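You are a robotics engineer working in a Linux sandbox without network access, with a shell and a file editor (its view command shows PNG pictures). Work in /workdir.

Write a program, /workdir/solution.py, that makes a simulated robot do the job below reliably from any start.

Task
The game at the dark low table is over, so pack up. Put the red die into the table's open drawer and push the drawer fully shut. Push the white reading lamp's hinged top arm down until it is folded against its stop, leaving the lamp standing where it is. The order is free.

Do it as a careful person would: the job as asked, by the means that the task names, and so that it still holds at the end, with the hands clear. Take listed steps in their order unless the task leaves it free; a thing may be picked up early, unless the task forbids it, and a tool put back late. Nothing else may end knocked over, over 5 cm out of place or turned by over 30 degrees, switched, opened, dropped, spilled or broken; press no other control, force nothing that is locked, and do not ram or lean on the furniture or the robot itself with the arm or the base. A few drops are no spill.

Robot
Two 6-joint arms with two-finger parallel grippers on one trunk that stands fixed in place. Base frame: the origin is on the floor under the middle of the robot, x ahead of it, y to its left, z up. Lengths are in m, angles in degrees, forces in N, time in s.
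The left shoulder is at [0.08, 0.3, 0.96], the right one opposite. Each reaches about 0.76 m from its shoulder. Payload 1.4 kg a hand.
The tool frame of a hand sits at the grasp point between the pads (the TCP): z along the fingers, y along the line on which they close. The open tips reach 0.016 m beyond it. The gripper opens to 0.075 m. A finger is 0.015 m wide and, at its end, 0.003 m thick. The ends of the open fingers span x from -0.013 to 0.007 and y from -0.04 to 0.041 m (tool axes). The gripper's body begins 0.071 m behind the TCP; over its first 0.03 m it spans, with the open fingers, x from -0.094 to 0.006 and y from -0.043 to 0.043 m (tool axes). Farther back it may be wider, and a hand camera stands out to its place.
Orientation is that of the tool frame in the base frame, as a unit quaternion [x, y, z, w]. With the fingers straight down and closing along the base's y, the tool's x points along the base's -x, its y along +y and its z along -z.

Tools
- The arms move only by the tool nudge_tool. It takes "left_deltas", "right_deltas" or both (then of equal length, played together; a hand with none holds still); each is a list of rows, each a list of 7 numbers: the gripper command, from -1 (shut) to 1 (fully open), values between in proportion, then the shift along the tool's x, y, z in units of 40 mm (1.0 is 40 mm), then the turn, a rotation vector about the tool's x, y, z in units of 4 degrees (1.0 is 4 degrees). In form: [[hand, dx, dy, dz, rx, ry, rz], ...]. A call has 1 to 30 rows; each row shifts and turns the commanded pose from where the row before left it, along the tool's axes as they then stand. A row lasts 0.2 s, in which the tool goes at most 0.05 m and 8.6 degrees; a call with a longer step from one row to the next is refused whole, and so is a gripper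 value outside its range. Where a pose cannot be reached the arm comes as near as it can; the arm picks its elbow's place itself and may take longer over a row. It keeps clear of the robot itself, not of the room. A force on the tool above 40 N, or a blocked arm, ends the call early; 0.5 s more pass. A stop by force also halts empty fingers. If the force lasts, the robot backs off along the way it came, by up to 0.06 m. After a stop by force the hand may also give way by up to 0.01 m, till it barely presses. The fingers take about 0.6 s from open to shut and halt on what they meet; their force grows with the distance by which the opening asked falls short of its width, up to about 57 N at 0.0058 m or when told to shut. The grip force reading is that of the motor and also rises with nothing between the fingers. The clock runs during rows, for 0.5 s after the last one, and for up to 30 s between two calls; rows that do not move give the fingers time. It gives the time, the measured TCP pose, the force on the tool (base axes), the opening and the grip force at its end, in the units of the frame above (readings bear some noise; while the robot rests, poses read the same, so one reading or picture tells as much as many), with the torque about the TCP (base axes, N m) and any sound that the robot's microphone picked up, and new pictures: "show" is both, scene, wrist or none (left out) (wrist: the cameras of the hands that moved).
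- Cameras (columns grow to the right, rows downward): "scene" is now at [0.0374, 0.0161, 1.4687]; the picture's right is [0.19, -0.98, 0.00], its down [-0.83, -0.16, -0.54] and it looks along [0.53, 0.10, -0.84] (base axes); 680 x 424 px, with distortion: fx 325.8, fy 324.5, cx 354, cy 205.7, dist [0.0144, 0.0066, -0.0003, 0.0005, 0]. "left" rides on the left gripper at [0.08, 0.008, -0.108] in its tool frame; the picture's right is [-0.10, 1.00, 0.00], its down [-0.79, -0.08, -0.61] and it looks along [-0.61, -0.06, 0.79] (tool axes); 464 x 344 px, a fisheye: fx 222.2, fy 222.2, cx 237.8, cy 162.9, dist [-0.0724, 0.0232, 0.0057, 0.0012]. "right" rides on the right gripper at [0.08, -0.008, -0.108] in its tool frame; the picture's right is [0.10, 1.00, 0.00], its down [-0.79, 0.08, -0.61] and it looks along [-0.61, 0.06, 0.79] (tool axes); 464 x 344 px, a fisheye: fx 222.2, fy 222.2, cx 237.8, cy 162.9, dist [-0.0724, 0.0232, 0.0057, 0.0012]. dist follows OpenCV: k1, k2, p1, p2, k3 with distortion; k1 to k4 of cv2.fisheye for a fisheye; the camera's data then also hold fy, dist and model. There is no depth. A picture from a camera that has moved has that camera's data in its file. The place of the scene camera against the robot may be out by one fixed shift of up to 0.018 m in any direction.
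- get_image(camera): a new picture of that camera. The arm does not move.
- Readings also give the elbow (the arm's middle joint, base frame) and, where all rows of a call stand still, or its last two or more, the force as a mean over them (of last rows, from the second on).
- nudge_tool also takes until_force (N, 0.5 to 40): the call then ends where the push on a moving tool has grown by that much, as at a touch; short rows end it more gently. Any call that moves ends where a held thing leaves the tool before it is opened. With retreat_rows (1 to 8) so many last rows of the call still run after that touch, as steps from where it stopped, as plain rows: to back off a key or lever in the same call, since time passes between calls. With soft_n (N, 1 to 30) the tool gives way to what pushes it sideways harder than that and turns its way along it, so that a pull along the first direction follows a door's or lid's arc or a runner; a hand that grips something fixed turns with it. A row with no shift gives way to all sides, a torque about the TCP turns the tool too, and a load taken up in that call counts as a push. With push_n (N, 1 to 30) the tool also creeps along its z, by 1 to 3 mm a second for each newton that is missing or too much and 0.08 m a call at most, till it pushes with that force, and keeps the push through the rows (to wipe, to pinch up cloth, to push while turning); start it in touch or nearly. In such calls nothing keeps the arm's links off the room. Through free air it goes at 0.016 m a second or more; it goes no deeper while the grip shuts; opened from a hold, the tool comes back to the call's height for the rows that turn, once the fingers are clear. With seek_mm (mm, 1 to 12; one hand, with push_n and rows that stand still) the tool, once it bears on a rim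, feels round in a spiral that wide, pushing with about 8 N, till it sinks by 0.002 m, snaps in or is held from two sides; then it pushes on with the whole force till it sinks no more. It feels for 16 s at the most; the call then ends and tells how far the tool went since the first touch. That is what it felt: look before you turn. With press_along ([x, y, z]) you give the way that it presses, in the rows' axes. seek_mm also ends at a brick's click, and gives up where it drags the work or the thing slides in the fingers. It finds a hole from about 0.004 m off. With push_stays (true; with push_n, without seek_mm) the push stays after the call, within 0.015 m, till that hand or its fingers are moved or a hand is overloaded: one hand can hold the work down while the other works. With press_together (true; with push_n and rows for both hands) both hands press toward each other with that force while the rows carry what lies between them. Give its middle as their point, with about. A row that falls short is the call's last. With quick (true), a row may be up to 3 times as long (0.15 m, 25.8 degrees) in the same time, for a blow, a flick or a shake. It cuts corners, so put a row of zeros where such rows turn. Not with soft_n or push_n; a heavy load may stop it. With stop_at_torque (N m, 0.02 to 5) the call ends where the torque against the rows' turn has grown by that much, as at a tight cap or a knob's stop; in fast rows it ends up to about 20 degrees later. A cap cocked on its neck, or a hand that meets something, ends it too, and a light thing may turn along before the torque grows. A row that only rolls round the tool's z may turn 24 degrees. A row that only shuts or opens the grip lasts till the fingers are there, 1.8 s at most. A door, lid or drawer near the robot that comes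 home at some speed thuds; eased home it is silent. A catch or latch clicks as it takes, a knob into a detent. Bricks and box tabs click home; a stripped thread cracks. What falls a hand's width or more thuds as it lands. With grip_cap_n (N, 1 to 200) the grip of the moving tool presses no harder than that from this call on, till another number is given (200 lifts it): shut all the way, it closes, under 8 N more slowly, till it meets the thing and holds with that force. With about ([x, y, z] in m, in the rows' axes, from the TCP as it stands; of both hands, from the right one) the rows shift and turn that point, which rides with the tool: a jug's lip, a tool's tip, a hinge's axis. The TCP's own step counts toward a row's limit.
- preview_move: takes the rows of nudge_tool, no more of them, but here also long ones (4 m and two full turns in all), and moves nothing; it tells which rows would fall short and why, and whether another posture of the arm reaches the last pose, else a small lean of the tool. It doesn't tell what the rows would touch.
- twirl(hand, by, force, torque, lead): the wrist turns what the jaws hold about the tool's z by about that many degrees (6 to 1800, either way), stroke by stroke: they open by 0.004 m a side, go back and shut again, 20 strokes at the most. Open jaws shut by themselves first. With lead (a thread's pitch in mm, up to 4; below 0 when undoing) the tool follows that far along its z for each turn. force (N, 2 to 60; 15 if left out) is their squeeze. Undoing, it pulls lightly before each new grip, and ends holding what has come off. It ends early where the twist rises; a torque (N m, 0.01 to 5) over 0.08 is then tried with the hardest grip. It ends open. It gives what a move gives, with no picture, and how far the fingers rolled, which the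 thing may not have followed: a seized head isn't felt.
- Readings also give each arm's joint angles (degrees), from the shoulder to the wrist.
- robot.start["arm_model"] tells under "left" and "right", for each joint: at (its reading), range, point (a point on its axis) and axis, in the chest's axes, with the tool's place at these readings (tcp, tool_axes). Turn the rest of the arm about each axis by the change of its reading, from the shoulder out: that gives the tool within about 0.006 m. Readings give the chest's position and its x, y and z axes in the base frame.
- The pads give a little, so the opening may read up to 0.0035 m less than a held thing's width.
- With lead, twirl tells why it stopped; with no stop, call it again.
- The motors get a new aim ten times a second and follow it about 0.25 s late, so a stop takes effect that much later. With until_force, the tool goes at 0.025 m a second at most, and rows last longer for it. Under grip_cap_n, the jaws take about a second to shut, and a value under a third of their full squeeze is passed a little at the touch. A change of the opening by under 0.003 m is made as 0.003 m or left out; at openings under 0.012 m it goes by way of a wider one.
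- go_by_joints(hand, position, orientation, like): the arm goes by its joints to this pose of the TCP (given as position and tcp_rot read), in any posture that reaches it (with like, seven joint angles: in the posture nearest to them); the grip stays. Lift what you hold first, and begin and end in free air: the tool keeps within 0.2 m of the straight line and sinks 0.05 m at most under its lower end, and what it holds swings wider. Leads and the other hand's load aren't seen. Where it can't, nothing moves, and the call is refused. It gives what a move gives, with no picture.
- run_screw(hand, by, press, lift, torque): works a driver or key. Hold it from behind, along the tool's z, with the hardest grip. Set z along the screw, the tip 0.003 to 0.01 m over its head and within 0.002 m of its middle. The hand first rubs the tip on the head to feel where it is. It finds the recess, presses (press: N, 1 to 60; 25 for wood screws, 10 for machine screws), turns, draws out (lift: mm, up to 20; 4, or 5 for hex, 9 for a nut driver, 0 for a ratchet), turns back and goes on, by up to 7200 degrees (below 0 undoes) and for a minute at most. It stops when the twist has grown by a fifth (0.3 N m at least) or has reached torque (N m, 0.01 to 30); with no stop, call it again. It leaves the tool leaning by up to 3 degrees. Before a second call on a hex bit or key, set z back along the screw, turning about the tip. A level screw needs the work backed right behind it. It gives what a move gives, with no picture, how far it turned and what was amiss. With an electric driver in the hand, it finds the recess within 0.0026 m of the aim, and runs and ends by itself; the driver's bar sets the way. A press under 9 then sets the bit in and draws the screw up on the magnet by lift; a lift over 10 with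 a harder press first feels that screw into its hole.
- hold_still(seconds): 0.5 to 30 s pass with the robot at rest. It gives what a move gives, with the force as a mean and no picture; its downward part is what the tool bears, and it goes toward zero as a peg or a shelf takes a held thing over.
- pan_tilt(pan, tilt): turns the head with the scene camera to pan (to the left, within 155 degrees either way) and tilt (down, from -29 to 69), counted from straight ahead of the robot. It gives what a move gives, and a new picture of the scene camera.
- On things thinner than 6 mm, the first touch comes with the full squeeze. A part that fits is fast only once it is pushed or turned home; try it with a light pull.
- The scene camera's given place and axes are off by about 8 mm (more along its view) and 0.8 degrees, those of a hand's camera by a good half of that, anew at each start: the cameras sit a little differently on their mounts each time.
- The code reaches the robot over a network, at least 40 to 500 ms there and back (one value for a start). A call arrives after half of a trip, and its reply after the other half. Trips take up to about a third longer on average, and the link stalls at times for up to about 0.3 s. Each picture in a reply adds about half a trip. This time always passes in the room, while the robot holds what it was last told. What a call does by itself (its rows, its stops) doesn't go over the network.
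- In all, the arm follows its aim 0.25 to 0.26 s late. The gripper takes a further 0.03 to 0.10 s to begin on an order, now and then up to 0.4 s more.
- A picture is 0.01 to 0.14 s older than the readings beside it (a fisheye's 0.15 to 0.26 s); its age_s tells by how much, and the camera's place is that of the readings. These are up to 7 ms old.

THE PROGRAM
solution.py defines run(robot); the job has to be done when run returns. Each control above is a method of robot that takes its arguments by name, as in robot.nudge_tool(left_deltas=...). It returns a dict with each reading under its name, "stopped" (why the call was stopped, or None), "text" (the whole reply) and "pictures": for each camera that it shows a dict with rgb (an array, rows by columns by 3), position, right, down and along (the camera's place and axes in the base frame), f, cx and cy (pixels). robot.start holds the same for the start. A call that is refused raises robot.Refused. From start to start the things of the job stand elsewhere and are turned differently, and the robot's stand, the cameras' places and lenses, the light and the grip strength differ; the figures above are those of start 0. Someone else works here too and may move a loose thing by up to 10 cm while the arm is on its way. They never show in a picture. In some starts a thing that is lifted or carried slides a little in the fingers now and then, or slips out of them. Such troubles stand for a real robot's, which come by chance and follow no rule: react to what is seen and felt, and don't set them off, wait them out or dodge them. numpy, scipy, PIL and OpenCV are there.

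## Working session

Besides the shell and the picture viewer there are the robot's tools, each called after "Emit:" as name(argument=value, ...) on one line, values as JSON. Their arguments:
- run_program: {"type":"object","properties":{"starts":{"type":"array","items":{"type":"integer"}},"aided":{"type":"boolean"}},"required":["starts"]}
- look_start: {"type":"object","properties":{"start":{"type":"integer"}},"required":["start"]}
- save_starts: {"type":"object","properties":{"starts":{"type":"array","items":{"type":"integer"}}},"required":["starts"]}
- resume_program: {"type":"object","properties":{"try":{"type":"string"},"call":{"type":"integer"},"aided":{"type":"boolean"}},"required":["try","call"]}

Start 0 reads:
t: 0.0
left_position: [0.3984, 0.2996, 0.8858]
left_tcp_rot: [0.005, 1.0, 0.003, 0.003]
left_force: [-0.8, -0.3, -0.5]
left_torque: [0.01, 0.0, -0.02]
left_finger_gap: 0.0749
left_grasp_force: 0.0
left_joint angles: [0.3, 26.7, 0.0, 93.1, 59.9, 90.4, -0.3]
left_elbow: [0.1991, 0.299, 1.196]
right_position: [0.3975, -0.2997, 0.8846]
right_tcp_rot: [-0.001, 1.0, 0.004, 0.002]
right_force: [-1.1, -0.5, -0.1]
right_torque: [-0.01, -0.02, 0.01]
right_finger_gap: 0.0749
right_grasp_force: 0.1
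right_joint angles: [-0.2, 26.7, 0.0, 93.4, 59.8, 89.5, -0.2]
right_elbow: [0.1991, -0.2999, 1.1959]
chest position: [-0.0, -0.0, 0.9601]
chest axes: [[1.0, 0.0, 0.0], [0.0, 1.0, 0.0], [0.0, 0.0, 1.0]]
head pan, tilt: [10.9, 57.4]
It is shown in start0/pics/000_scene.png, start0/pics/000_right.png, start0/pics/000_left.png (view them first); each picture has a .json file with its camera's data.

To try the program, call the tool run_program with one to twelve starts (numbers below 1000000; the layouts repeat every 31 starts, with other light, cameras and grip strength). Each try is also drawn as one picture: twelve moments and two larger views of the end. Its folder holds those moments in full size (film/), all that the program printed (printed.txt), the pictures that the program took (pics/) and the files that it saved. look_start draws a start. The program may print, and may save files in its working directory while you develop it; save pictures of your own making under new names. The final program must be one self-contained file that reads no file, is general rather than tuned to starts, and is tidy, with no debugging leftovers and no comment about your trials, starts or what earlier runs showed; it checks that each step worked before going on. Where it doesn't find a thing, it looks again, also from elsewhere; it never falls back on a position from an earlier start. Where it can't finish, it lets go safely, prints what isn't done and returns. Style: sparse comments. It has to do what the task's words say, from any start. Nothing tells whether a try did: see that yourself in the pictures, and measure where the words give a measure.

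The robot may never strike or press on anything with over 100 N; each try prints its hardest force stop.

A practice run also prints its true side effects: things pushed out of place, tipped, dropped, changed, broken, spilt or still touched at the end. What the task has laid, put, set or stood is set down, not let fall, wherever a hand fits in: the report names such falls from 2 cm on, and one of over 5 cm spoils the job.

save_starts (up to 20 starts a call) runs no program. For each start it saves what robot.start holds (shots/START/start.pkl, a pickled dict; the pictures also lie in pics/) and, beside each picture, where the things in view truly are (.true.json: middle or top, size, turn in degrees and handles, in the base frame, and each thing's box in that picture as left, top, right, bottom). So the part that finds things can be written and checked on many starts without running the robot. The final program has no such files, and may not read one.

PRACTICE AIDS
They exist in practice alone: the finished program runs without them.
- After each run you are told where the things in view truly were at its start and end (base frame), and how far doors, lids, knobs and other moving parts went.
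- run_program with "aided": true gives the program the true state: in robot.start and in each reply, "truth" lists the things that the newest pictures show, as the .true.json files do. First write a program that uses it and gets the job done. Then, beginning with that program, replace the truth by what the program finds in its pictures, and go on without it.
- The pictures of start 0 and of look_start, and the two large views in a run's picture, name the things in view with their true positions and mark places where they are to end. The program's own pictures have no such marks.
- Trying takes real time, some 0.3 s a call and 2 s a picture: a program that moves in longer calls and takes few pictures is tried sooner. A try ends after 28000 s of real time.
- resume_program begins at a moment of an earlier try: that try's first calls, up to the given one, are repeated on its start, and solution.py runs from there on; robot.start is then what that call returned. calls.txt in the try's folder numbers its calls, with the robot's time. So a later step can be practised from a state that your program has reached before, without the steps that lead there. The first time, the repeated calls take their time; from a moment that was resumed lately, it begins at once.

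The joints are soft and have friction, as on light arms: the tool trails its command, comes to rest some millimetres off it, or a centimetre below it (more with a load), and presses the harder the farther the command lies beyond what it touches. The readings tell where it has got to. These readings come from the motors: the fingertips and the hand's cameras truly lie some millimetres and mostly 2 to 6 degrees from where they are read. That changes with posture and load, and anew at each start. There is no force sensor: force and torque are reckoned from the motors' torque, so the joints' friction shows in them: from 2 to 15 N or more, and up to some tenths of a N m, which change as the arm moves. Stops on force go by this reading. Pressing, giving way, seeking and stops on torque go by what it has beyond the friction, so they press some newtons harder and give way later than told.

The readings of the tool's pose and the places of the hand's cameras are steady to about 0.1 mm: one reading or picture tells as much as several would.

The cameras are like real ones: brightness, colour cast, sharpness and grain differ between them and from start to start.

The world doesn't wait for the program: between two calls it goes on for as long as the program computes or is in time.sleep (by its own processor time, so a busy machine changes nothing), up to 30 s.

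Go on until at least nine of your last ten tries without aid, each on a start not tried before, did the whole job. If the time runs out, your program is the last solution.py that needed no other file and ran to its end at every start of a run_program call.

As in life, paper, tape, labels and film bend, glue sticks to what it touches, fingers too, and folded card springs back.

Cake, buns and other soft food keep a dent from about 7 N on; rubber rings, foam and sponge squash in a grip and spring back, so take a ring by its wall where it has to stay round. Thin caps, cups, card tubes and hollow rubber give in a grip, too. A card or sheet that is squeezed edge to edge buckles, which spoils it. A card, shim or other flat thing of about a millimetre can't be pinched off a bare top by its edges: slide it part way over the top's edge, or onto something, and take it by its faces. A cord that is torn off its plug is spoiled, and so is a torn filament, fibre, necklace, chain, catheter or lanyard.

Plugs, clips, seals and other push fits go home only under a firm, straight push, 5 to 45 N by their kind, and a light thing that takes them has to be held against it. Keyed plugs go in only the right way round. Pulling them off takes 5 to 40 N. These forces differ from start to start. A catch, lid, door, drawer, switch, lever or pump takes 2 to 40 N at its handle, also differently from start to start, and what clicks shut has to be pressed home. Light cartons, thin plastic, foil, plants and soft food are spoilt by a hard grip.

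```bash
cd /workdir; ls -laR . | head -50; cat start0/pics/*.json; nproc; python3 -V
```

```text
.:
total 16
drwxr-xr-x  4 agent agent 4096 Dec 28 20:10 .
drwxr-xr-x 22 root  root  4096 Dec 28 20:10 ..
drwxr-xr-x  2 agent agent 4096 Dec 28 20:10 pics
drwxr-xr-x  3 agent agent 4096 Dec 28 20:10 start0

./pics:
total 8
drwxr-xr-x 2 agent agent 4096 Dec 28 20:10 .
drwxr-xr-x 4 agent agent 4096 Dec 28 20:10 ..

./start0:
total 12
drwxr-xr-x 3 agent agent 4096 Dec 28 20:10 .
drwxr-xr-x 4 agent agent 4096 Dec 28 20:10 ..
drwxr-xr-x 2 agent agent 4096 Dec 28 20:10 pics

./start0/pics:
total 816
drwxr-xr-x 2 agent agent   4096 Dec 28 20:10 .
drwxr-xr-x 3 agent agent   4096 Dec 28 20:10 ..
-rw-r--r-- 1 agent agent    275 Jan  1  1970 000_left.json
-rw-r--r-- 1 agent agent 216174 Jan  1  1970 000_left.png
-rw-r--r-- 1 agent agent    274 Jan  1  1970 000_right.json
-rw-r--r-- 1 agent agent 180806 Jan  1  1970 000_right.png
-rw-r--r-- 1 agent agent    276 Jan  1  1970 000_scene.json
-rw-r--r-- 1 agent agent 411812 Jan  1  1970 000_scene.png
{"position": [0.3176, 0.3068, 0.9934], "right": [0.1073, 0.9942, 0.0075], "down": [0.7834, -0.0893, 0.6151], "along": [0.6122, -0.0601, -0.7885], "f": 222.2, "cx": 237.8, "cy": 162.9, "fy": 222.2, "dist": [-0.0724, 0.0232, 0.0057, 0.0012], "model": "fisheye", "age_s": 0.238}{"position": [0.3172, -0.3083, 0.9921], "right": [-0.0991, 0.995, 0.0084], "down": [0.7853, 0.0731, 0.6148], "along": [0.6111, 0.0676, -0.7887], "f": 222.2, "cx": 237.8, "cy": 162.9, "fy": 222.2, "dist": [-0.0724, 0.0232, 0.0057, 0.0012], "model": "fisheye", "age_s": 0.193}{"position": [0.0374, 0.0161, 1.4687], "right": [0.1896, -0.9819, 0.0], "down": [-0.8271, -0.1597, -0.5389], "along": [0.5291, 0.1022, -0.8424], "f": 325.8, "cx": 354.0, "cy": 205.7, "fy": 324.5, "dist": [0.0144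, 0.0066, -0.0003, 0.0005, 0], "model": "radial", "age_s": 0.049}2
Python 3.13.15
```

View /workdir/start0/pics/000_scene.png

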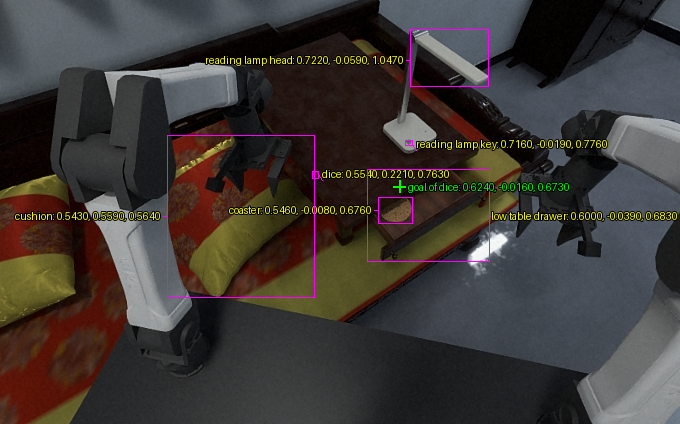

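View /workdir/start0/pics/000_right.png

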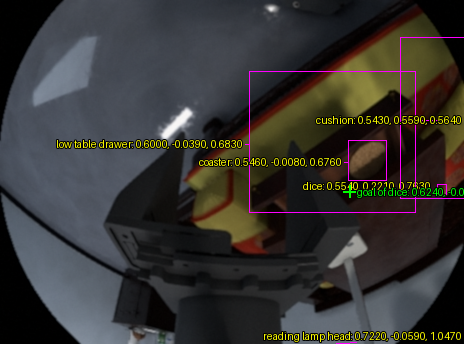

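View /workdir/start0/pics/000_left.png

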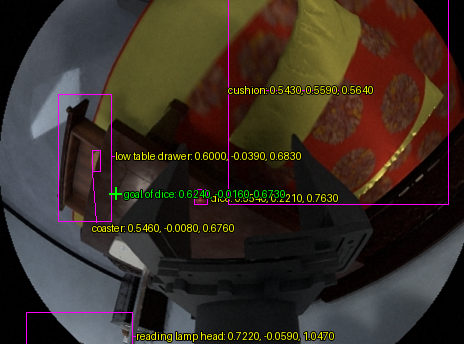

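Emit:
save_starts(starts=[0,1,2,3,4,5,6,7,8,9,10,11,12,13,14,15,16,17,18,19])

```text
shots/0: start.pkl, pics/000_scene.true.json, pics/000_right.true.json, pics/000_left.true.json
shots/1: start.pkl, pics/000_scene.true.json, pics/000_right.true.json, pics/000_left.true.json
shots/2: start.pkl, pics/000_scene.true.json, pics/000_right.true.json, pics/000_left.true.json
shots/3: start.pkl, pics/000_scene.true.json, pics/000_right.true.json, pics/000_left.true.json
shots/4: start.pkl, pics/000_scene.true.json, pics/000_right.true.json, pics/000_left.true.json
shots/5: start.pkl, pics/000_scene.true.json, pics/000_right.true.json, pics/000_left.true.json
shots/6: start.pkl, pics/000_scene.true.json, pics/000_right.true.json, pics/000_left.true.json
shots/7: start.pkl, pics/000_scene.true.json, pics/000_right.true.json, pics/000_left.true.json
shots/8: start.pkl, pics/000_scene.true.json, pics/000_right.true.json, pics/000_left.true.json
shots/9: start.pkl, pics/000_scene.true.json, pics/000_right.true.json, pics/000_left.true.json
shots/10: start.pkl, pics/000_scene.true.json, pics/000_right.true.json, pics/000_left.true.json
shots/11: start.pkl, pics/000_scene.true.json, pics/000_right.true.json, pics/000_left.true.json
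shots/12: start.pkl, pics/000_scene.true.json, pics/000_right.true.json, pics/000_left.true.json
shots/13: start.pkl, pics/000_scene.true.json, pics/000_right.true.json, pics/000_left.true.json
shots/14: start.pkl, pics/000_scene.true.json, pics/000_right.true.json, pics/000_left.true.json
shots/15: start.pkl, pics/000_scene.true.json, pics/000_right.true.json, pics/000_left.true.json
shots/16: start.pkl, pics/000_scene.true.json, pics/000_right.true.json, pics/000_left.true.json
shots/17: start.pkl, pics/000_scene.true.json, pics/000_right.true.json, pics/000_left.true.json
shots/18: start.pkl, pics/000_scene.true.json, pics/000_right.true.json, pics/000_left.true.json
shots/19: start.pkl, pics/000_scene.true.json, pics/000_right.true.json, pics/000_left.true.json
```

Emit:
save_starts(starts=[20,21,22,23,24,25,26,27,28,29,30,31,32,33,34,35,36,37,38,39])

```text
shots/20: start.pkl, pics/000_scene.true.json, pics/000_right.true.json, pics/000_left.true.json
shots/21: start.pkl, pics/000_scene.true.json, pics/000_right.true.json, pics/000_left.true.json
shots/22: start.pkl, pics/000_scene.true.json, pics/000_right.true.json, pics/000_left.true.json
shots/23: start.pkl, pics/000_scene.true.json, pics/000_right.true.json, pics/000_left.true.json
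shots/24: start.pkl, pics/000_scene.true.json, pics/000_right.true.json, pics/000_left.true.json
shots/25: start.pkl, pics/000_scene.true.json, pics/000_right.true.json, pics/000_left.true.json
shots/26: start.pkl, pics/000_scene.true.json, pics/000_right.true.json, pics/000_left.true.json
shots/27: start.pkl, pics/000_scene.true.json, pics/000_right.true.json, pics/000_left.true.json
shots/28: start.pkl, pics/000_scene.true.json, pics/000_right.true.json, pics/000_left.true.json
shots/29: start.pkl, pics/000_scene.true.json, pics/000_right.true.json, pics/000_left.true.json
shots/30: start.pkl, pics/000_scene.true.json, pics/000_right.true.json, pics/000_left.true.json
shots/31: start.pkl, pics/000_scene.true.json, pics/000_right.true.json, pics/000_left.true.json
shots/32: start.pkl, pics/000_scene.true.json, pics/000_right.true.json, pics/000_left.true.json
shots/33: start.pkl, pics/000_scene.true.json, pics/000_right.true.json, pics/000_left.true.json
shots/34: start.pkl, pics/000_scene.true.json, pics/000_right.true.json, pics/000_left.true.json
shots/35: start.pkl, pics/000_scene.true.json, pics/000_right.true.json, pics/000_left.true.json
shots/36: start.pkl, pics/000_scene.true.json, pics/000_right.true.json, pics/000_left.true.json
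shots/37: start.pkl, pics/000_scene.true.json, pics/000_right.true.json, pics/000_left.true.json
shots/38: start.pkl, pics/000_scene.true.json, pics/000_right.true.json, pics/000_left.true.json
shots/39: start.pkl, pics/000_scene.true.json, pics/000_right.true.json, pics/000_left.true.json
```

```bash
cd /workdir; ls shots/0 shots/0/pics; cat shots/0/pics/000_scene.true.json; echo; python3 -c "
import pickle
s=pickle.load(open('shots/0/start.pkl','rb'))
for k,v in s.items():
    if k=='pictures':
        for c,p in v.items(): print(c,{a:(b if a!='rgb' else b.shape) for a,b in p.items()})
    else: print(k,repr(v))
"; pip list 2>/dev/null
```

```text
shots/0:
pics
start.pkl

shots/0/pics:
000_left.json
000_left.png
000_left.true.json
000_right.json
000_right.png
000_right.true.json
000_scene.json
000_scene.png
000_scene.true.json
{"time_s": 0.0, "things": [{"name": "dice", "centre": [0.554, 0.221, 0.763], "size": [0.016, 0.016, 0.016], "yaw": 92.0, "tilt": 0, "foot_top_z": [0.755, 0.771], "box": [312, 171, 318, 178]}, {"name": "inside of the low table drawer", "top": [0.624, -0.016, 0.673], "size": [0.256, 0.27], "yaw": -45.0}, {"name": "low table drawer", "centre": [0.6, -0.039, 0.683], "handles": [[0.384, -0.029, 0.695], [0.61, -0.256, 0.695]], "moves": "slides", "axis": [-0.71, -0.71, 0.0], "now": 0.12, "shut_open": [0.0, 0.22], "box": [367, 169, 489, 261]}, {"name": "reading lamp head", "centre": [0.722, -0.059, 1.047], "handles": [[0.662, -0.118, 1.047]], "moves": "turns", "axis": [-0.71, 0.71, 0.0], "pivot": [0.782, 0.002, 1.047], "now": -0.0, "shut_open": [-86.0, 0.0], "box": [410, 29, 488, 86]}, {"name": "coaster", "centre": [0.546, -0.008, 0.676], "size": [0.1, 0.1, 0.006], "yaw": -45.0, "tilt": 0, "foot_top_z": [0.673, 0.679], "box": [378, 197, 412, 223]}, {"name":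 "cushion", "centre": [0.543, 0.559, 0.564], "corners": [[0.899, 0.588, 0.557], [0.464, 0.871, 0.571], [0.232, 0.451, 0.548], [0.574, 0.259, 0.555]], "top_z": 0.637, "box": [167, 135, 314, 297]}, {"name": "reading lamp key", "centre": [0.716, -0.019, 0.776], "handles": [[0.716, -0.019, 0.777]], "moves": "slides", "axis": [0.0, 0.0, -1.0], "now": -0.0, "shut_open": [0.0, 0.001], "box": [405, 140, 412, 145]}]}
stopped None
text 't: 0.0\nleft_position: [0.3984, 0.2996, 0.8858]\nleft_tcp_rot: [0.005, 1.0, 0.003, 0.003]\nleft_force: [-0.8, -0.3, -0.5]\nleft_torque: [0.01, 0.0, -0.02]\nleft_finger_gap: 0.0749\nleft_grasp_force: 0.0\nleft_joint angles: [0.3, 26.7, 0.0, 93.1, 59.9, 90.4, -0.3]\nleft_elbow: [0.1991, 0.299, 1.196]\nright_position: [0.3975, -0.2997, 0.8846]\nright_tcp_rot: [-0.001, 1.0, 0.004, 0.002]\nright_force: [-1.1, -0.5, -0.1]\nright_torque: [-0.01, -0.02, 0.01]\nright_finger_gap: 0.0749\nright_grasp_force: 0.1\nright_joint angles: [-0.2, 26.7, 0.0, 93.4, 59.8, 89.5, -0.2]\nright_elbow: [0.1991, -0.2999, 1.1959]\nchest position: [-0.0, -0.0, 0.9601]\nchest axes: [[1.0, 0.0, 0.0], [0.0, 1.0, 0.0], [0.0, 0.0, 1.0]]\nhead pan, tilt: [10.9, 57.4]'
t 0.0
left_position [0.3984, 0.2996, 0.8858]
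left_tcp_rot [0.005, 1.0, 0.003, 0.003]
left_force [-0.8, -0.3, -0.5]
left_torque [0.01, 0.0, -0.02]
left_finger_gap 0.0749
left_grasp_force 0.0
left_joint angles [0.3, 26.7, 0.0, 93.1, 59.9, 90.4, -0.3]
left_elbow [0.1991, 0.299, 1.196]
right_position [0.3975, -0.2997, 0.8846]
right_tcp_rot [-0.001, 1.0, 0.004, 0.002]
right_force [-1.1, -0.5, -0.1]
right_torque [-0.01, -0.02, 0.01]
right_finger_gap 0.0749
right_grasp_force 0.1
right_joint angles [-0.2, 26.7, 0.0, 93.4, 59.8, 89.5, -0.2]
right_elbow [0.1991, -0.2999, 1.1959]
chest position [-0.0, -0.0, 0.9601]
chest axes [[1.0, 0.0, 0.0], [0.0, 1.0, 0.0], [0.0, 0.0, 1.0]]
head pan, tilt [10.9, 57.4]
scene {'position': array([0.0374, 0.0161, 1.4687]), 'right': array([ 0.1896, -0.9819,  0.    ]), 'down': array([-0.8271, -0.1597, -0.5389]), 'along': array([ 0.5291,  0.1022, -0.8424]), 'f': 325.8, 'cx': 354.0, 'cy': 205.7, 'fy': 324.5, 'dist': array([ 0.0144,  0.0066, -0.0003,  0.0005,  0.    ]), 'model': 'radial', 'age_s': 0.049, 'rgb': (424, 680, 3)}
right {'position': array([ 0.3172, -0.3083,  0.9921]), 'right': array([-0.0991,  0.995 ,  0.0084]), 'down': array([0.7853, 0.0731, 0.6148]), 'along': array([ 0.6111,  0.0676, -0.7887]), 'f': 222.2, 'cx': 237.8, 'cy': 162.9, 'fy': 222.2, 'dist': array([-0.0724,  0.0232,  0.0057,  0.0012]), 'model': 'fisheye', 'age_s': 0.193, 'rgb': (344, 464, 3)}
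left {'position': array([0.3176, 0.3068, 0.9934]), 'right': array([0.1073, 0.9942, 0.0075]), 'down': array([ 0.7834, -0.0893,  0.6151]), 'along': array([ 0.6122, -0.0601, -0.7885]), 'f': 222.2, 'cx': 237.8, 'cy': 162.9, 'fy': 222.2, 'dist': array([-0.0724,  0.0232,  0.0057,  0.0012]), 'model': 'fisheye', 'age_s': 0.238, 'rgb': (344, 464, 3)}
arm_model {'left': {'at': [0.29, 26.68, 0.0, 93.13, 59.9, 90.4, -0.33], 'range': [[-148.0, 173.0], [-88.0, 118.0], [0.0, 0.0], [2.0, 175.0], [-88.0, 88.0], [2.0, 178.0], [-118.0, 118.0]], 'point': [[0.06, 0.3, -0.0409], [0.08, 0.2999, 0.0], [0.08, 0.2999, 0.0], [0.1986, 0.2993, 0.2359], [0.441, 0.2981, 0.1661], [0.4808, 0.2979, 0.0923], [0.4415, 0.2983, 0.0568]], 'axis': [[0.0, 0.0, -1.0], [0.005, 1.0, 0.0], [0.0, 0.0, 0.0], [0.005, 1.0, 0.0], [0.005, 1.0, 0.0], [1.0, -0.005, 0.005], [-0.005, -0.0069, 1.0]], 'slides': [False, False, False, False, False, False, False], 'tcp': [0.3982, 0.2997, -0.0744], 'tool_axes': [[-0.9999, 0.0107, -0.0049], [0.0107, 0.9999, 0.007], [0.005, 0.0069, -1.0]]}, 'right': {'at': [-0.17, 26.71, 0.0, 93.35, 59.78, 89.53, -0.23], 'range': [[-148.0, 173.0], [-88.0, 118.0], [0.0, 0.0], [2.0, 175.0], [-88.0, 88.0], [2.0, 178.0], [-118.0, 118.0]], 'point': [[0.06, -0.3, -0.0409], [0.08, -0.3, 0.0], [0.08, -0.3, 0.0], [0.1987, -0.3004, 0.2358], [0.4408, -0.3011, 0.165], [0.4805, -0.3012, 0.0911], [0.4411, -0.3008, 0.0557]], 'axis': [[0.0, 0.0, 1.0], [0.0029, 1.0, 0.0], [0.0, 0.0, 0.0], [0.0029, 1.0, 0.0], [0.0029, 1.0, 0.0], [-1.0, 0.0029, -0.0027], [0.0027, 0.0082, -1.0]], 'slides': [False, False, False, False, False, False, False], 'tcp': [0.3974, -0.2998, -0.0754], 'tool_axes': [[-1.0, -0.0011, -0.0028], [-0.0011, 1.0, 0.0082], [0.0027, 0.0082, -1.0]]}}
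```

Emit:
look_start(start=1)

```text
t: 0.0
left_position: [0.397, 0.303, 0.8845]
left_tcp_rot: [0.0, 1.0, 0.004, 0.001]
left_force: [-0.2, 0.9, -1.3]
left_torque: [0.0, -0.01, -0.03]
left_finger_gap: 0.0749
left_grasp_force: 0.0
left_joint angles: [-0.3, 26.7, 0.0, 93.4, 59.8, 90.4, -0.3]
left_elbow: [0.199, 0.3012, 1.196]
right_position: [0.3971, -0.2999, 0.8842]
right_tcp_rot: [-0.002, 1.0, 0.004, 0.0]
right_force: [0.3, -0.6, 0.2]
right_torque: [0.04, -0.01, 0.0]
right_finger_gap: 0.0749
right_grasp_force: 0.1
right_joint angles: [-0.2, 26.9, 0.0, 93.3, 59.8, 89.5, -0.3]
right_elbow: [0.1989, -0.3001, 1.1957]
chest position: [-0.0001, -0.0002, 0.96]
chest axes: [[1.0, 0.0, 0.0], [0.0, 1.0, 0.0], [0.0, 0.0, 1.0]]
head pan, tilt: [-10.7, 56.9]
pictures: runs/003_start1/pics/000_scene.png, runs/003_start1/pics/000_right.png, runs/003_start1/pics/000_left.png
```

```bash
cd /workdir; cat > tab.py <<'E'
import json,pickle,numpy as np
for i in range(40):
    T={}
    for c in ['scene','left','right']:
        for t in json.load(open(f'shots/{i}/pics/000_{c}.true.json'))['things']:
            T.setdefault(t['name'],t)
    s=pickle.load(open(f'shots/{i}/start.pkl','rb'))
    d=T.get('dice');dr=T.get('low table drawer');l=T.get('reading lamp head');ins=T.get('inside of the low table drawer')
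    print(i,s['head pan, tilt'],'die',d and (d['centre'],d['size'][0],d['yaw']),'dr',dr and (dr['centre'],dr['axis'][:2],dr['now']),'lamp',l and (l['pivot'],l['handles'],l['now'],l['shut_open']), [k for k in T if k not in('dice','low table drawer','reading lamp head','inside of the low table drawer','reading lamp key')], ins and ins['size'])
E
python3 tab.py; python3 -c "
from PIL import Image
for k in range(0,36,6):
    im=Image.new('RGB',(680*2,424*3))
    for j in range(6):
        im.paste(Image.open(f'shots/{k+j}/pics/000_scene.png'),((j%2)*680,(j//2)*424))
    im.save(f'pics/m{k}.png')
"; python3 -c "import cv2,scipy,numpy;print(cv2.__version__,scipy.__version__,numpy.__version__)"; free -g
```

```text
0 [10.9, 57.4] die ([0.554, 0.221, 0.763], 0.016, 92.0) dr ([0.6, -0.039, 0.683], [-0.71, -0.71], 0.12) lamp ([0.782, 0.002, 1.047], [[0.662, -0.118, 1.047]], -0.0, [-86.0, 0.0]) ['coaster', 'cushion'] [0.256, 0.27]
1 [-10.7, 56.9] die ([0.45, 0.182, 0.763], 0.016, 111.0) dr ([0.53, 0.032, 0.683], [-0.71, -0.71], 0.12) lamp ([0.712, 0.072, 1.047], [[0.591, -0.048, 1.047]], -0.0, [-86.0, 0.0]) ['coaster', 'reading lamp', 'low table'] [0.256, 0.27]
2 [0.4, 44.5] die ([0.552, 0.124, 0.763], 0.016, 3.0) dr ([0.6, -0.039, 0.683], [-0.71, -0.71], 0.12) lamp ([0.782, 0.002, 1.047], [[0.662, -0.118, 1.047]], -0.0, [-86.0, 0.0]) ['coaster', 'cushion'] [0.256, 0.27]
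3 [12.7, 50.2] die ([0.566, 0.064, 0.763], 0.016, 168.0) dr ([0.53, 0.032, 0.683], [-0.71, -0.71], 0.12) lamp ([0.712, 0.072, 1.047], [[0.591, -0.048, 1.047]], -0.0, [-86.0, 0.0]) ['coaster', 'reading lamp', 'low table'] [0.256, 0.27]
4 [5.7, 59.2] die ([0.568, 0.103, 0.763], 0.016, 139.0) dr ([0.53, 0.032, 0.683], [-0.71, -0.71], 0.12) lamp ([0.712, 0.072, 1.047], [[0.591, -0.048, 1.047]], -0.0, [-86.0, 0.0]) ['coaster', 'reading lamp', 'low table'] [0.256, 0.27]
5 [-3.5, 54.5] die ([0.435, 0.194, 0.763], 0.016, 51.0) dr ([0.53, 0.032, 0.683], [-0.71, -0.71], 0.12) lamp ([0.712, 0.072, 1.047], [[0.591, -0.048, 1.047]], -0.0, [-86.0, 0.0]) ['coaster', 'reading lamp', 'low table'] [0.256, 0.27]
6 [-14.4, 53.8] die ([0.7, -0.16, 0.763], 0.016, -48.0) dr ([0.598, -0.176, 0.683], [-0.71, 0.71], 0.12) lamp ([0.638, -0.358, 1.047], [[0.518, -0.238, 1.047]], -0.0, [-86.0, 0.0]) ['reading lamp', 'coaster'] [0.256, 0.27]
7 [15.6, 54.1] die ([0.532, 0.301, 0.763], 0.016, 162.0) dr ([0.53, 0.103, 0.683], [-0.71, -0.71], 0.12) lamp ([0.712, 0.143, 1.047], [[0.591, 0.023, 1.047]], -0.0, [-86.0, 0.0]) ['coaster', 'reading lamp', 'low table'] [0.256, 0.27]
8 [-30.9, 60.1] die ([0.585, -0.058, 0.763], 0.016, -155.0) dr ([0.497, -0.152, 0.683], [-1.0, 0.0], 0.12) lamp ([0.655, -0.252, 1.047], [[0.485, -0.252, 1.047]], -0.0, [-86.0, 0.0]) ['coaster', 'reading lamp'] None
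9 [11.9, 51.1] die ([0.506, 0.098, 0.763], 0.016, 111.0) dr ([0.53, 0.032, 0.683], [-0.71, -0.71], 0.12) lamp ([0.712, 0.072, 1.047], [[0.591, -0.048, 1.047]], -0.0, [-86.0, 0.0]) ['coaster', 'reading lamp', 'low table'] [0.256, 0.27]
10 [-17.7, 49.3] die ([0.52, -0.023, 0.763], 0.016, -70.0) dr ([0.527, -0.035, 0.683], [-0.71, 0.71], 0.12) lamp ([0.567, -0.217, 1.047], [[0.447, -0.097, 1.047]], -0.0, [-86.0, 0.0]) ['reading lamp', 'coaster', 'bolster', 'low table'] [0.256, 0.27]
11 [1.6, 55.1] die ([0.553, 0.049, 0.763], 0.016, -28.0) dr ([0.6, -0.039, 0.683], [-0.71, -0.71], 0.12) lamp ([0.782, 0.002, 1.047], [[0.662, -0.118, 1.047]], -0.0, [-86.0, 0.0]) ['coaster', 'cushion'] [0.256, 0.27]
12 [19.9, 55.8] die ([0.546, 0.035, 0.763], 0.016, -64.0) dr ([0.53, 0.032, 0.683], [-0.71, -0.71], 0.12) lamp ([0.712, 0.072, 1.047], [[0.591, -0.048, 1.047]], -0.0, [-86.0, 0.0]) ['coaster', 'reading lamp', 'low table'] [0.256, 0.27]
13 [7.1, 57.2] die ([0.608, 0.089, 0.763], 0.016, 54.0) dr ([0.53, 0.032, 0.683], [-0.71, -0.71], 0.12) lamp ([0.712, 0.072, 1.047], [[0.591, -0.048, 1.047]], -0.0, [-86.0, 0.0]) ['coaster', 'reading lamp', 'low table'] [0.256, 0.27]
14 [-10.2, 56.1] die ([0.687, -0.092, 0.763], 0.016, -17.0) dr ([0.598, -0.176, 0.683], [-0.71, 0.71], 0.12) lamp ([0.638, -0.358, 1.047], [[0.518, -0.238, 1.047]], -0.0, [-86.0, 0.0]) ['reading lamp', 'coaster'] [0.256, 0.27]
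15 [-18.3, 51.0] die ([0.597, -0.229, 0.763], 0.016, 130.0) dr ([0.456, -0.176, 0.683], [-0.71, 0.71], 0.12) lamp ([0.497, -0.358, 1.047], [[0.377, -0.238, 1.047]], -0.0, [-86.0, 0.0]) ['reading lamp', 'bolster'] [0.256, 0.27]
16 [4.7, 54.5] die ([0.581, 0.112, 0.763], 0.016, -60.0) dr ([0.53, 0.032, 0.683], [-0.71, -0.71], 0.12) lamp ([0.712, 0.072, 1.047], [[0.591, -0.048, 1.047]], -0.0, [-86.0, 0.0]) ['coaster', 'reading lamp', 'low table'] [0.256, 0.27]
17 [-18.7, 50.7] die ([0.653, 0.074, 0.763], 0.016, -60.0) dr ([0.527, -0.035, 0.683], [-0.71, 0.71], 0.12) lamp ([0.567, -0.217, 1.047], [[0.447, -0.097, 1.047]], -0.0, [-86.0, 0.0]) ['reading lamp', 'coaster', 'bolster', 'low table'] [0.256, 0.27]
18 [6.4, 57.7] die ([0.441, 0.185, 0.763], 0.016, 50.0) dr ([0.53, -0.039, 0.683], [-0.71, -0.71], 0.12) lamp ([0.712, 0.002, 1.047], [[0.591, -0.118, 1.047]], -0.0, [-86.0, 0.0]) ['coaster', 'cushion', 'low table', 'reading lamp'] [0.256, 0.27]
19 [11.1, 50.9] die ([0.531, 0.207, 0.763], 0.016, 83.0) dr ([0.6, -0.039, 0.683], [-0.71, -0.71], 0.12) lamp ([0.782, 0.002, 1.047], [[0.662, -0.118, 1.047]], -0.0, [-86.0, 0.0]) ['coaster', 'cushion'] [0.256, 0.27]
20 [-20.1, 58.1] die ([0.606, 0.064, 0.763], 0.016, -96.0) dr ([0.527, -0.035, 0.683], [-0.71, 0.71], 0.12) lamp ([0.567, -0.217, 1.047], [[0.447, -0.097, 1.047]], -0.0, [-86.0, 0.0]) ['reading lamp', 'coaster', 'bolster', 'low table'] [0.256, 0.27]
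21 [-26.4, 57.8] die ([0.558, -0.07, 0.763], 0.016, -38.0) dr ([0.456, -0.105, 0.683], [-0.71, 0.71], 0.12) lamp ([0.497, -0.287, 1.047], [[0.377, -0.167, 1.047]], -0.0, [-86.0, 0.0]) ['reading lamp', 'coaster', 'low table', 'bolster'] [0.256, 0.27]
22 [7.3, 55.8] die ([0.619, -0.047, 0.763], 0.016, -79.0) dr ([0.6, -0.18, 0.683], [-0.71, -0.71], 0.12) lamp ([0.782, -0.14, 1.047], [[0.662, -0.26, 1.047]], -0.0, [-86.0, 0.0]) ['coaster', 'cushion', 'reading lamp'] None
23 [11.1, 51.3] die ([0.566, 0.192, 0.763], 0.016, -7.0) dr ([0.53, 0.032, 0.683], [-0.71, -0.71], 0.12) lamp ([0.712, 0.072, 1.047], [[0.591, -0.048, 1.047]], -0.0, [-86.0, 0.0]) ['coaster', 'reading lamp', 'low table'] [0.256, 0.27]
24 [-4.4, 52.6] die ([0.578, 0.275, 0.763], 0.016, 84.0) dr ([0.53, 0.032, 0.683], [-0.71, -0.71], 0.12) lamp ([0.712, 0.072, 1.047], [[0.591, -0.048, 1.047]], -0.0, [-86.0, 0.0]) ['coaster', 'reading lamp', 'low table'] [0.256, 0.27]
25 [-3.0, 50.8] die ([0.505, 0.038, 0.763], 0.016, 47.0) dr ([0.53, 0.032, 0.683], [-0.71, -0.71], 0.12) lamp ([0.712, 0.072, 1.047], [[0.591, -0.048, 1.047]], -0.0, [-86.0, 0.0]) ['coaster', 'reading lamp', 'low table'] [0.256, 0.27]
26 [-8.9, 55.4] die ([0.585, -0.056, 0.763], 0.016, -54.0) dr ([0.447, -0.202, 0.683], [-1.0, 0.0], 0.12) lamp ([0.605, -0.302, 1.047], [[0.435, -0.302, 1.047]], -0.0, [-86.0, 0.0]) ['coaster', 'reading lamp', 'low table'] None
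27 [-36.1, 58.2] die ([0.634, -0.332, 0.763], 0.016, 124.0) dr ([0.527, -0.247, 0.683], [-0.71, 0.71], 0.12) lamp ([0.567, -0.429, 1.047], [[0.447, -0.309, 1.047]], -0.0, [-86.0, 0.0]) ['reading lamp'] [0.256, 0.27]
28 [-6.7, 54.8] die ([0.65, -0.067, 0.763], 0.016, -51.0) dr ([0.456, -0.105, 0.683], [-0.71, 0.71], 0.12) lamp ([0.497, -0.287, 1.047], [[0.377, -0.167, 1.047]], -0.0, [-86.0, 0.0]) ['reading lamp', 'coaster', 'low table', 'bolster'] [0.256, 0.27]
29 [-9.2, 54.3] die ([0.603, 0.088, 0.763], 0.016, 134.0) dr ([0.53, 0.032, 0.683], [-0.71, -0.71], 0.12) lamp ([0.712, 0.072, 1.047], [[0.591, -0.048, 1.047]], -0.0, [-86.0, 0.0]) ['coaster', 'reading lamp', 'low table'] [0.256, 0.27]
30 [-13.2, 54.8] die ([0.532, 0.018, 0.763], 0.016, -15.0) dr ([0.53, 0.032, 0.683], [-0.71, -0.71], 0.12) lamp ([0.712, 0.072, 1.047], [[0.591, -0.048, 1.047]], -0.0, [-86.0, 0.0]) ['coaster', 'reading lamp', 'low table'] [0.256, 0.27]
31 [8.0, 47.9] die ([0.554, 0.221, 0.763], 0.016, 92.0) dr ([0.6, -0.039, 0.683], [-0.71, -0.71], 0.12) lamp ([0.782, 0.002, 1.047], [[0.662, -0.118, 1.047]], -0.0, [-86.0, 0.0]) ['coaster', 'cushion'] [0.256, 0.27]
32 [9.3, 55.7] die ([0.45, 0.182, 0.763], 0.016, 111.0) dr ([0.53, 0.032, 0.683], [-0.71, -0.71], 0.12) lamp ([0.712, 0.072, 1.047], [[0.591, -0.048, 1.047]], -0.0, [-86.0, 0.0]) ['coaster', 'reading lamp', 'low table'] [0.256, 0.27]
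33 [-18.4, 57.1] die ([0.552, 0.124, 0.763], 0.016, 3.0) dr ([0.6, -0.039, 0.683], [-0.71, -0.71], 0.12) lamp ([0.782, 0.002, 1.047], [[0.662, -0.118, 1.047]], -0.0, [-86.0, 0.0]) ['coaster', 'cushion'] [0.256, 0.27]
34 [12.9, 56.9] die ([0.566, 0.064, 0.763], 0.016, 168.0) dr ([0.53, 0.032, 0.683], [-0.71, -0.71], 0.12) lamp ([0.712, 0.072, 1.047], [[0.591, -0.048, 1.047]], -0.0, [-86.0, 0.0]) ['coaster', 'reading lamp', 'low table'] [0.256, 0.27]
35 [7.8, 51.9] die ([0.568, 0.103, 0.763], 0.016, 139.0) dr ([0.53, 0.032, 0.683], [-0.71, -0.71], 0.12) lamp ([0.712, 0.072, 1.047], [[0.591, -0.048, 1.047]], -0.0, [-86.0, 0.0]) ['coaster', 'reading lamp', 'low table'] [0.256, 0.27]
36 [-10.9, 56.4] die ([0.435, 0.194, 0.763], 0.016, 51.0) dr ([0.53, 0.032, 0.683], [-0.71, -0.71], 0.12) lamp ([0.712, 0.072, 1.047], [[0.591, -0.048, 1.047]], -0.0, [-86.0, 0.0]) ['coaster', 'reading lamp', 'low table'] [0.256, 0.27]
37 [-31.2, 56.8] die ([0.7, -0.16, 0.763], 0.016, -48.0) dr ([0.598, -0.176, 0.683], [-0.71, 0.71], 0.12) lamp ([0.638, -0.358, 1.047], [[0.518, -0.238, 1.047]], -0.0, [-86.0, 0.0]) ['reading lamp', 'coaster'] [0.256, 0.27]
38 [15.4, 56.9] die ([0.532, 0.301, 0.763], 0.016, 162.0) dr ([0.53, 0.103, 0.683], [-0.71, -0.71], 0.12) lamp ([0.712, 0.143, 1.047], [[0.591, 0.023, 1.047]], -0.0, [-86.0, 0.0]) ['coaster', 'reading lamp', 'low table'] [0.256, 0.27]
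39 [-5.2, 58.8] die ([0.585, -0.058, 0.763], 0.016, -155.0) dr ([0.497, -0.152, 0.683], [-1.0, 0.0], 0.12) lamp ([0.655, -0.252, 1.047], [[0.485, -0.252, 1.047]], -0.0, [-86.0, 0.0]) ['coaster', 'reading lamp'] None
4.12.0 1.16.1 2.3.5
               total        used        free      shared  buff/cache   available
Mem:               3           0           3           0           0           3
Swap:              0           0           0
```

View /workdir/pics/m0.png

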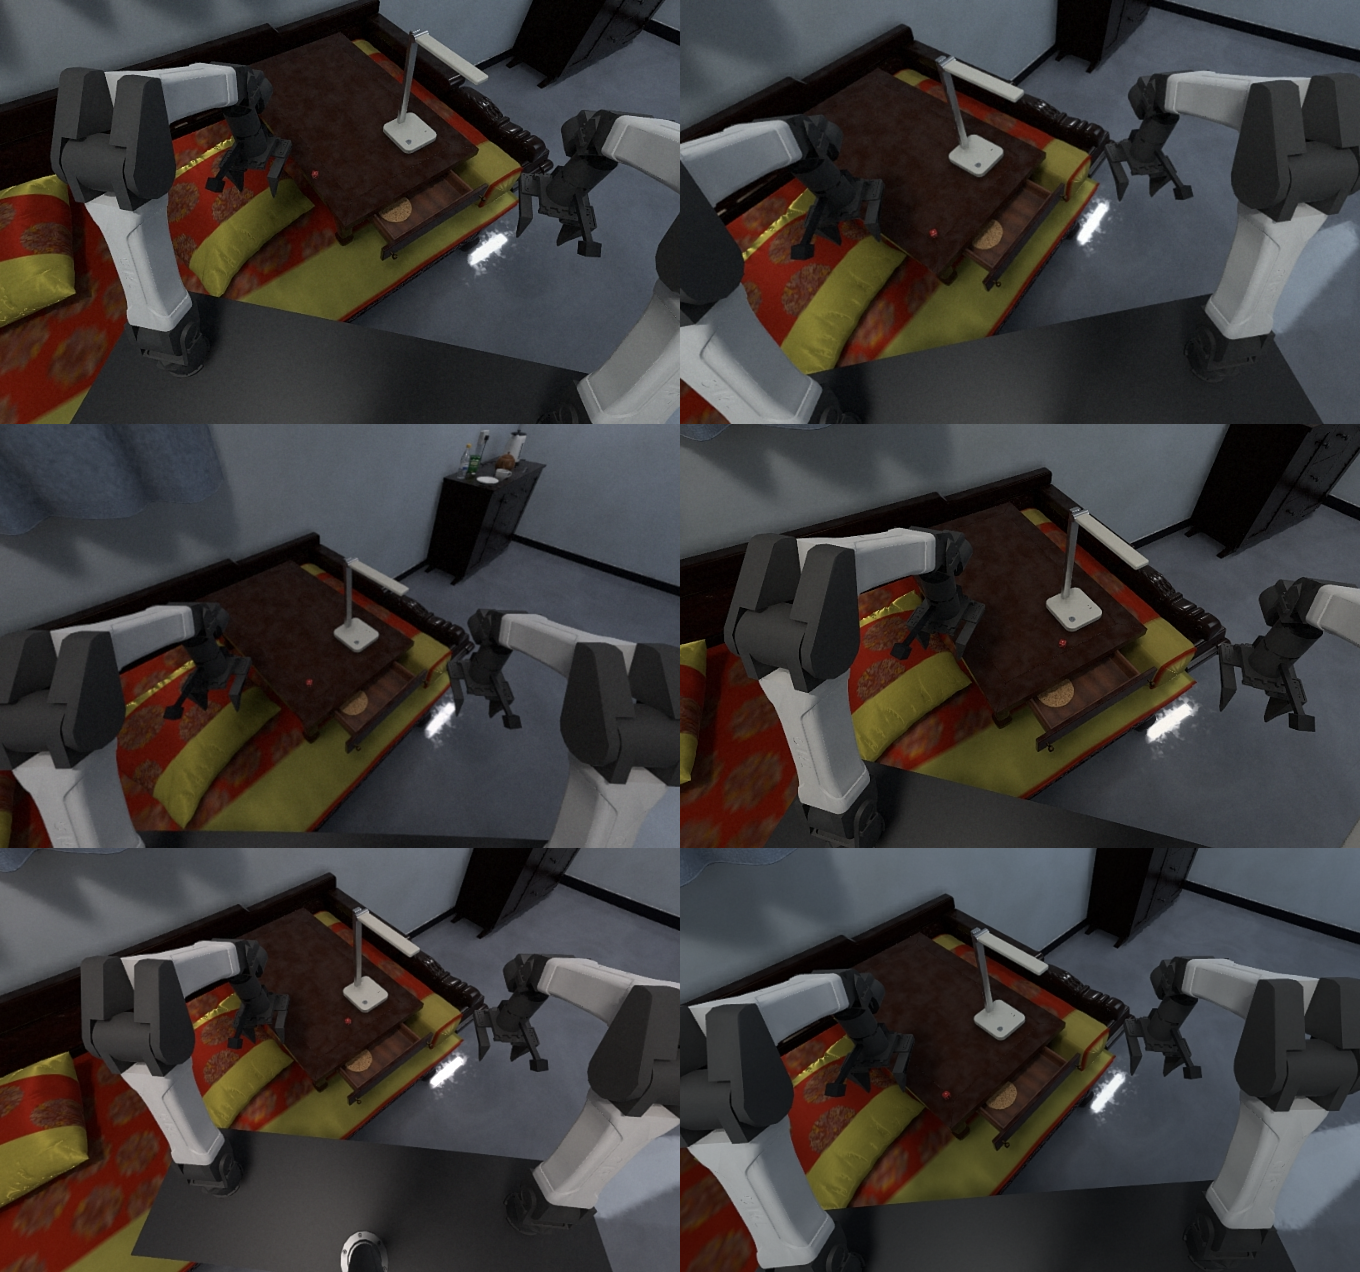

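```bash
cd /workdir; python3 -c "
from PIL import Image
im=Image.new('RGB',(680*2,424*3))
for j,k in enumerate([6,8,10,15,26,27]):
    im.paste(Image.open(f'shots/{k}/pics/000_scene.png'),((j%2)*680,(j//2)*424))
im.save(f'pics/mA.png')
"; for i in 1 8 10; do python3 -c "
import json
for c in ['scene']:
  for t in json.load(open('shots/$i/pics/000_%s.true.json'%c))['things']: print(t)
"; echo; done
```

```text
{'name': 'dice', 'centre': [0.45, 0.182, 0.763], 'size': [0.016, 0.016, 0.016], 'yaw': 111.0, 'tilt': 0, 'foot_top_z': [0.755, 0.771], 'box': [250, 229, 259, 238]}
{'name': 'inside of the low table drawer', 'top': [0.553, 0.055, 0.673], 'size': [0.256, 0.27], 'yaw': -45.0}
{'name': 'low table drawer', 'centre': [0.53, 0.032, 0.683], 'handles': [[0.313, 0.041, 0.695], [0.539, -0.185, 0.695]], 'moves': 'slides', 'axis': [-0.71, -0.71, 0.0], 'now': 0.12, 'shut_open': [0.0, 0.22], 'box': [282, 179, 387, 292]}
{'name': 'reading lamp head', 'centre': [0.651, 0.012, 1.047], 'handles': [[0.591, -0.048, 1.047]], 'moves': 'turns', 'axis': [-0.71, 0.71, 0.0], 'pivot': [0.712, 0.072, 1.047], 'now': -0.0, 'shut_open': [-86.0, 0.0], 'box': [258, 56, 344, 102]}
{'name': 'coaster', 'centre': [0.475, 0.062, 0.676], 'size': [0.1, 0.1, 0.006], 'yaw': -45.0, 'tilt': 0, 'foot_top_z': [0.673, 0.679], 'box': [290, 219, 323, 249]}
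{'name': 'reading lamp key', 'centre': [0.645, 0.052, 0.776], 'handles': [[0.645, 0.051, 0.777]], 'moves': 'slides', 'axis': [0.0, 0.0, -1.0], 'now': -0.0, 'shut_open': [0.0, 0.001], 'box': [294, 163, 301, 168]}
{'name': 'reading lamp', 'centre': [0.693, 0.054, 0.905], 'size': [0.12, 0.13, 0.3], 'yaw': -45.0, 'tilt': 0, 'foot_top_z': [0.755, 1.055], 'box': [255, 56, 323, 177]}
{'name': 'low table', 'centre': [0.778, 0.28, 0.632], 'size': [0.47, 0.761, 0.245], 'yaw': -45.0, 'tilt': 0, 'foot_top_z': [0.51, 0.755], 'box': [123, 68, 366, 286]}

{'name': 'dice', 'centre': [0.585, -0.058, 0.763], 'size': [0.016, 0.016, 0.016], 'yaw': -155.0, 'tilt': 0, 'foot_top_z': [0.755, 0.771], 'box': [231, 173, 241, 183]}
{'name': 'low table drawer', 'centre': [0.497, -0.152, 0.683], 'handles': [[0.35, 0.008, 0.695], [0.35, -0.312, 0.695]], 'moves': 'slides', 'axis': [-1.0, 0.0, 0.0], 'now': 0.12, 'shut_open': [0.0, 0.22], 'box': [237, 178, 379, 282]}
{'name': 'reading lamp head', 'centre': [0.569, -0.252, 1.047], 'handles': [[0.485, -0.252, 1.047]], 'moves': 'turns', 'axis': [0.0, 1.0, 0.0], 'pivot': [0.655, -0.252, 1.047], 'now': -0.0, 'shut_open': [-86.0, 0.0], 'box': [262, 19, 330, 93]}
{'name': 'reading lamp key', 'centre': [0.592, -0.219, 0.776], 'handles': [[0.592, -0.22, 0.777]], 'moves': 'slides', 'axis': [0.0, 0.0, -1.0], 'now': -0.0, 'shut_open': [0.0, 0.001], 'box': [289, 143, 297, 149]}
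{'name': 'coaster', 'centre': [0.48, -0.092, 0.676], 'size': [0.1, 0.1, 0.006], 'yaw': -90.0, 'tilt': 0, 'foot_top_z': [0.673, 0.679], 'box': [254, 207, 294, 239]}
{'name': 'reading lamp', 'centre': [0.628, -0.252, 0.905], 'size': [0.12, 0.13, 0.3], 'yaw': -90.0, 'tilt': 0, 'foot_top_z': [0.755, 1.055], 'box': [262, 17, 328, 160]}

{'name': 'dice', 'centre': [0.52, -0.023, 0.763], 'size': [0.016, 0.016, 0.016], 'yaw': -70.0, 'tilt': 0, 'foot_top_z': [0.755, 0.771], 'box': [297, 242, 304, 249]}
{'name': 'inside of the low table drawer', 'top': [0.55, -0.058, 0.673], 'size': [0.256, 0.27], 'yaw': -135.0}
{'name': 'low table drawer', 'centre': [0.527, -0.035, 0.683], 'handles': [[0.536, 0.182, 0.695], [0.31, -0.044, 0.695]], 'moves': 'slides', 'axis': [-0.71, 0.71, 0.0], 'now': 0.12, 'shut_open': [0.0, 0.22], 'box': [233, 239, 344, 320]}
{'name': 'reading lamp head', 'centre': [0.507, -0.156, 1.047], 'handles': [[0.447, -0.097, 1.047]], 'moves': 'turns', 'axis': [0.71, 0.71, 0.0], 'pivot': [0.567, -0.217, 1.047], 'now': -0.0, 'shut_open': [-86.0, 0.0], 'box': [309, 145, 366, 206]}
{'name': 'reading lamp', 'centre': [0.549, -0.198, 0.905], 'size': [0.12, 0.13, 0.3], 'yaw': -135.0, 'tilt': 0, 'foot_top_z': [0.755, 1.055], 'box': [328, 143, 376, 246]}
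{'name': 'reading lamp key', 'centre': [0.547, -0.15, 0.776], 'handles': [[0.546, -0.15, 0.777]], 'moves': 'slides', 'axis': [0.0, 0.0, -1.0], 'now': -0.0, 'shut_open': [0.0, 0.001], 'box': [335, 225, 341, 230]}
{'name': 'coaster', 'centre': [0.557, 0.02, 0.676], 'size': [0.1, 0.1, 0.006], 'yaw': -135.0, 'tilt': 0, 'foot_top_z': [0.673, 0.679], 'box': [274, 246, 304, 268]}
{'name': 'bolster', 'centre': [0.535, -0.52, 0.582], 'corners': [[0.81, -0.894, 0.531], [0.912, -0.79, 0.531], [0.264, -0.142, 0.531], [0.161, -0.245, 0.532]], 'top_z': 0.651, 'box': [360, 172, 463, 349]}
{'name': 'low table', 'centre': [0.775, -0.283, 0.632], 'size': [0.47, 0.761, 0.245], 'yaw': -135.0, 'tilt': 0, 'foot_top_z': [0.51, 0.755], 'box': [240, 115, 429, 298]}
```

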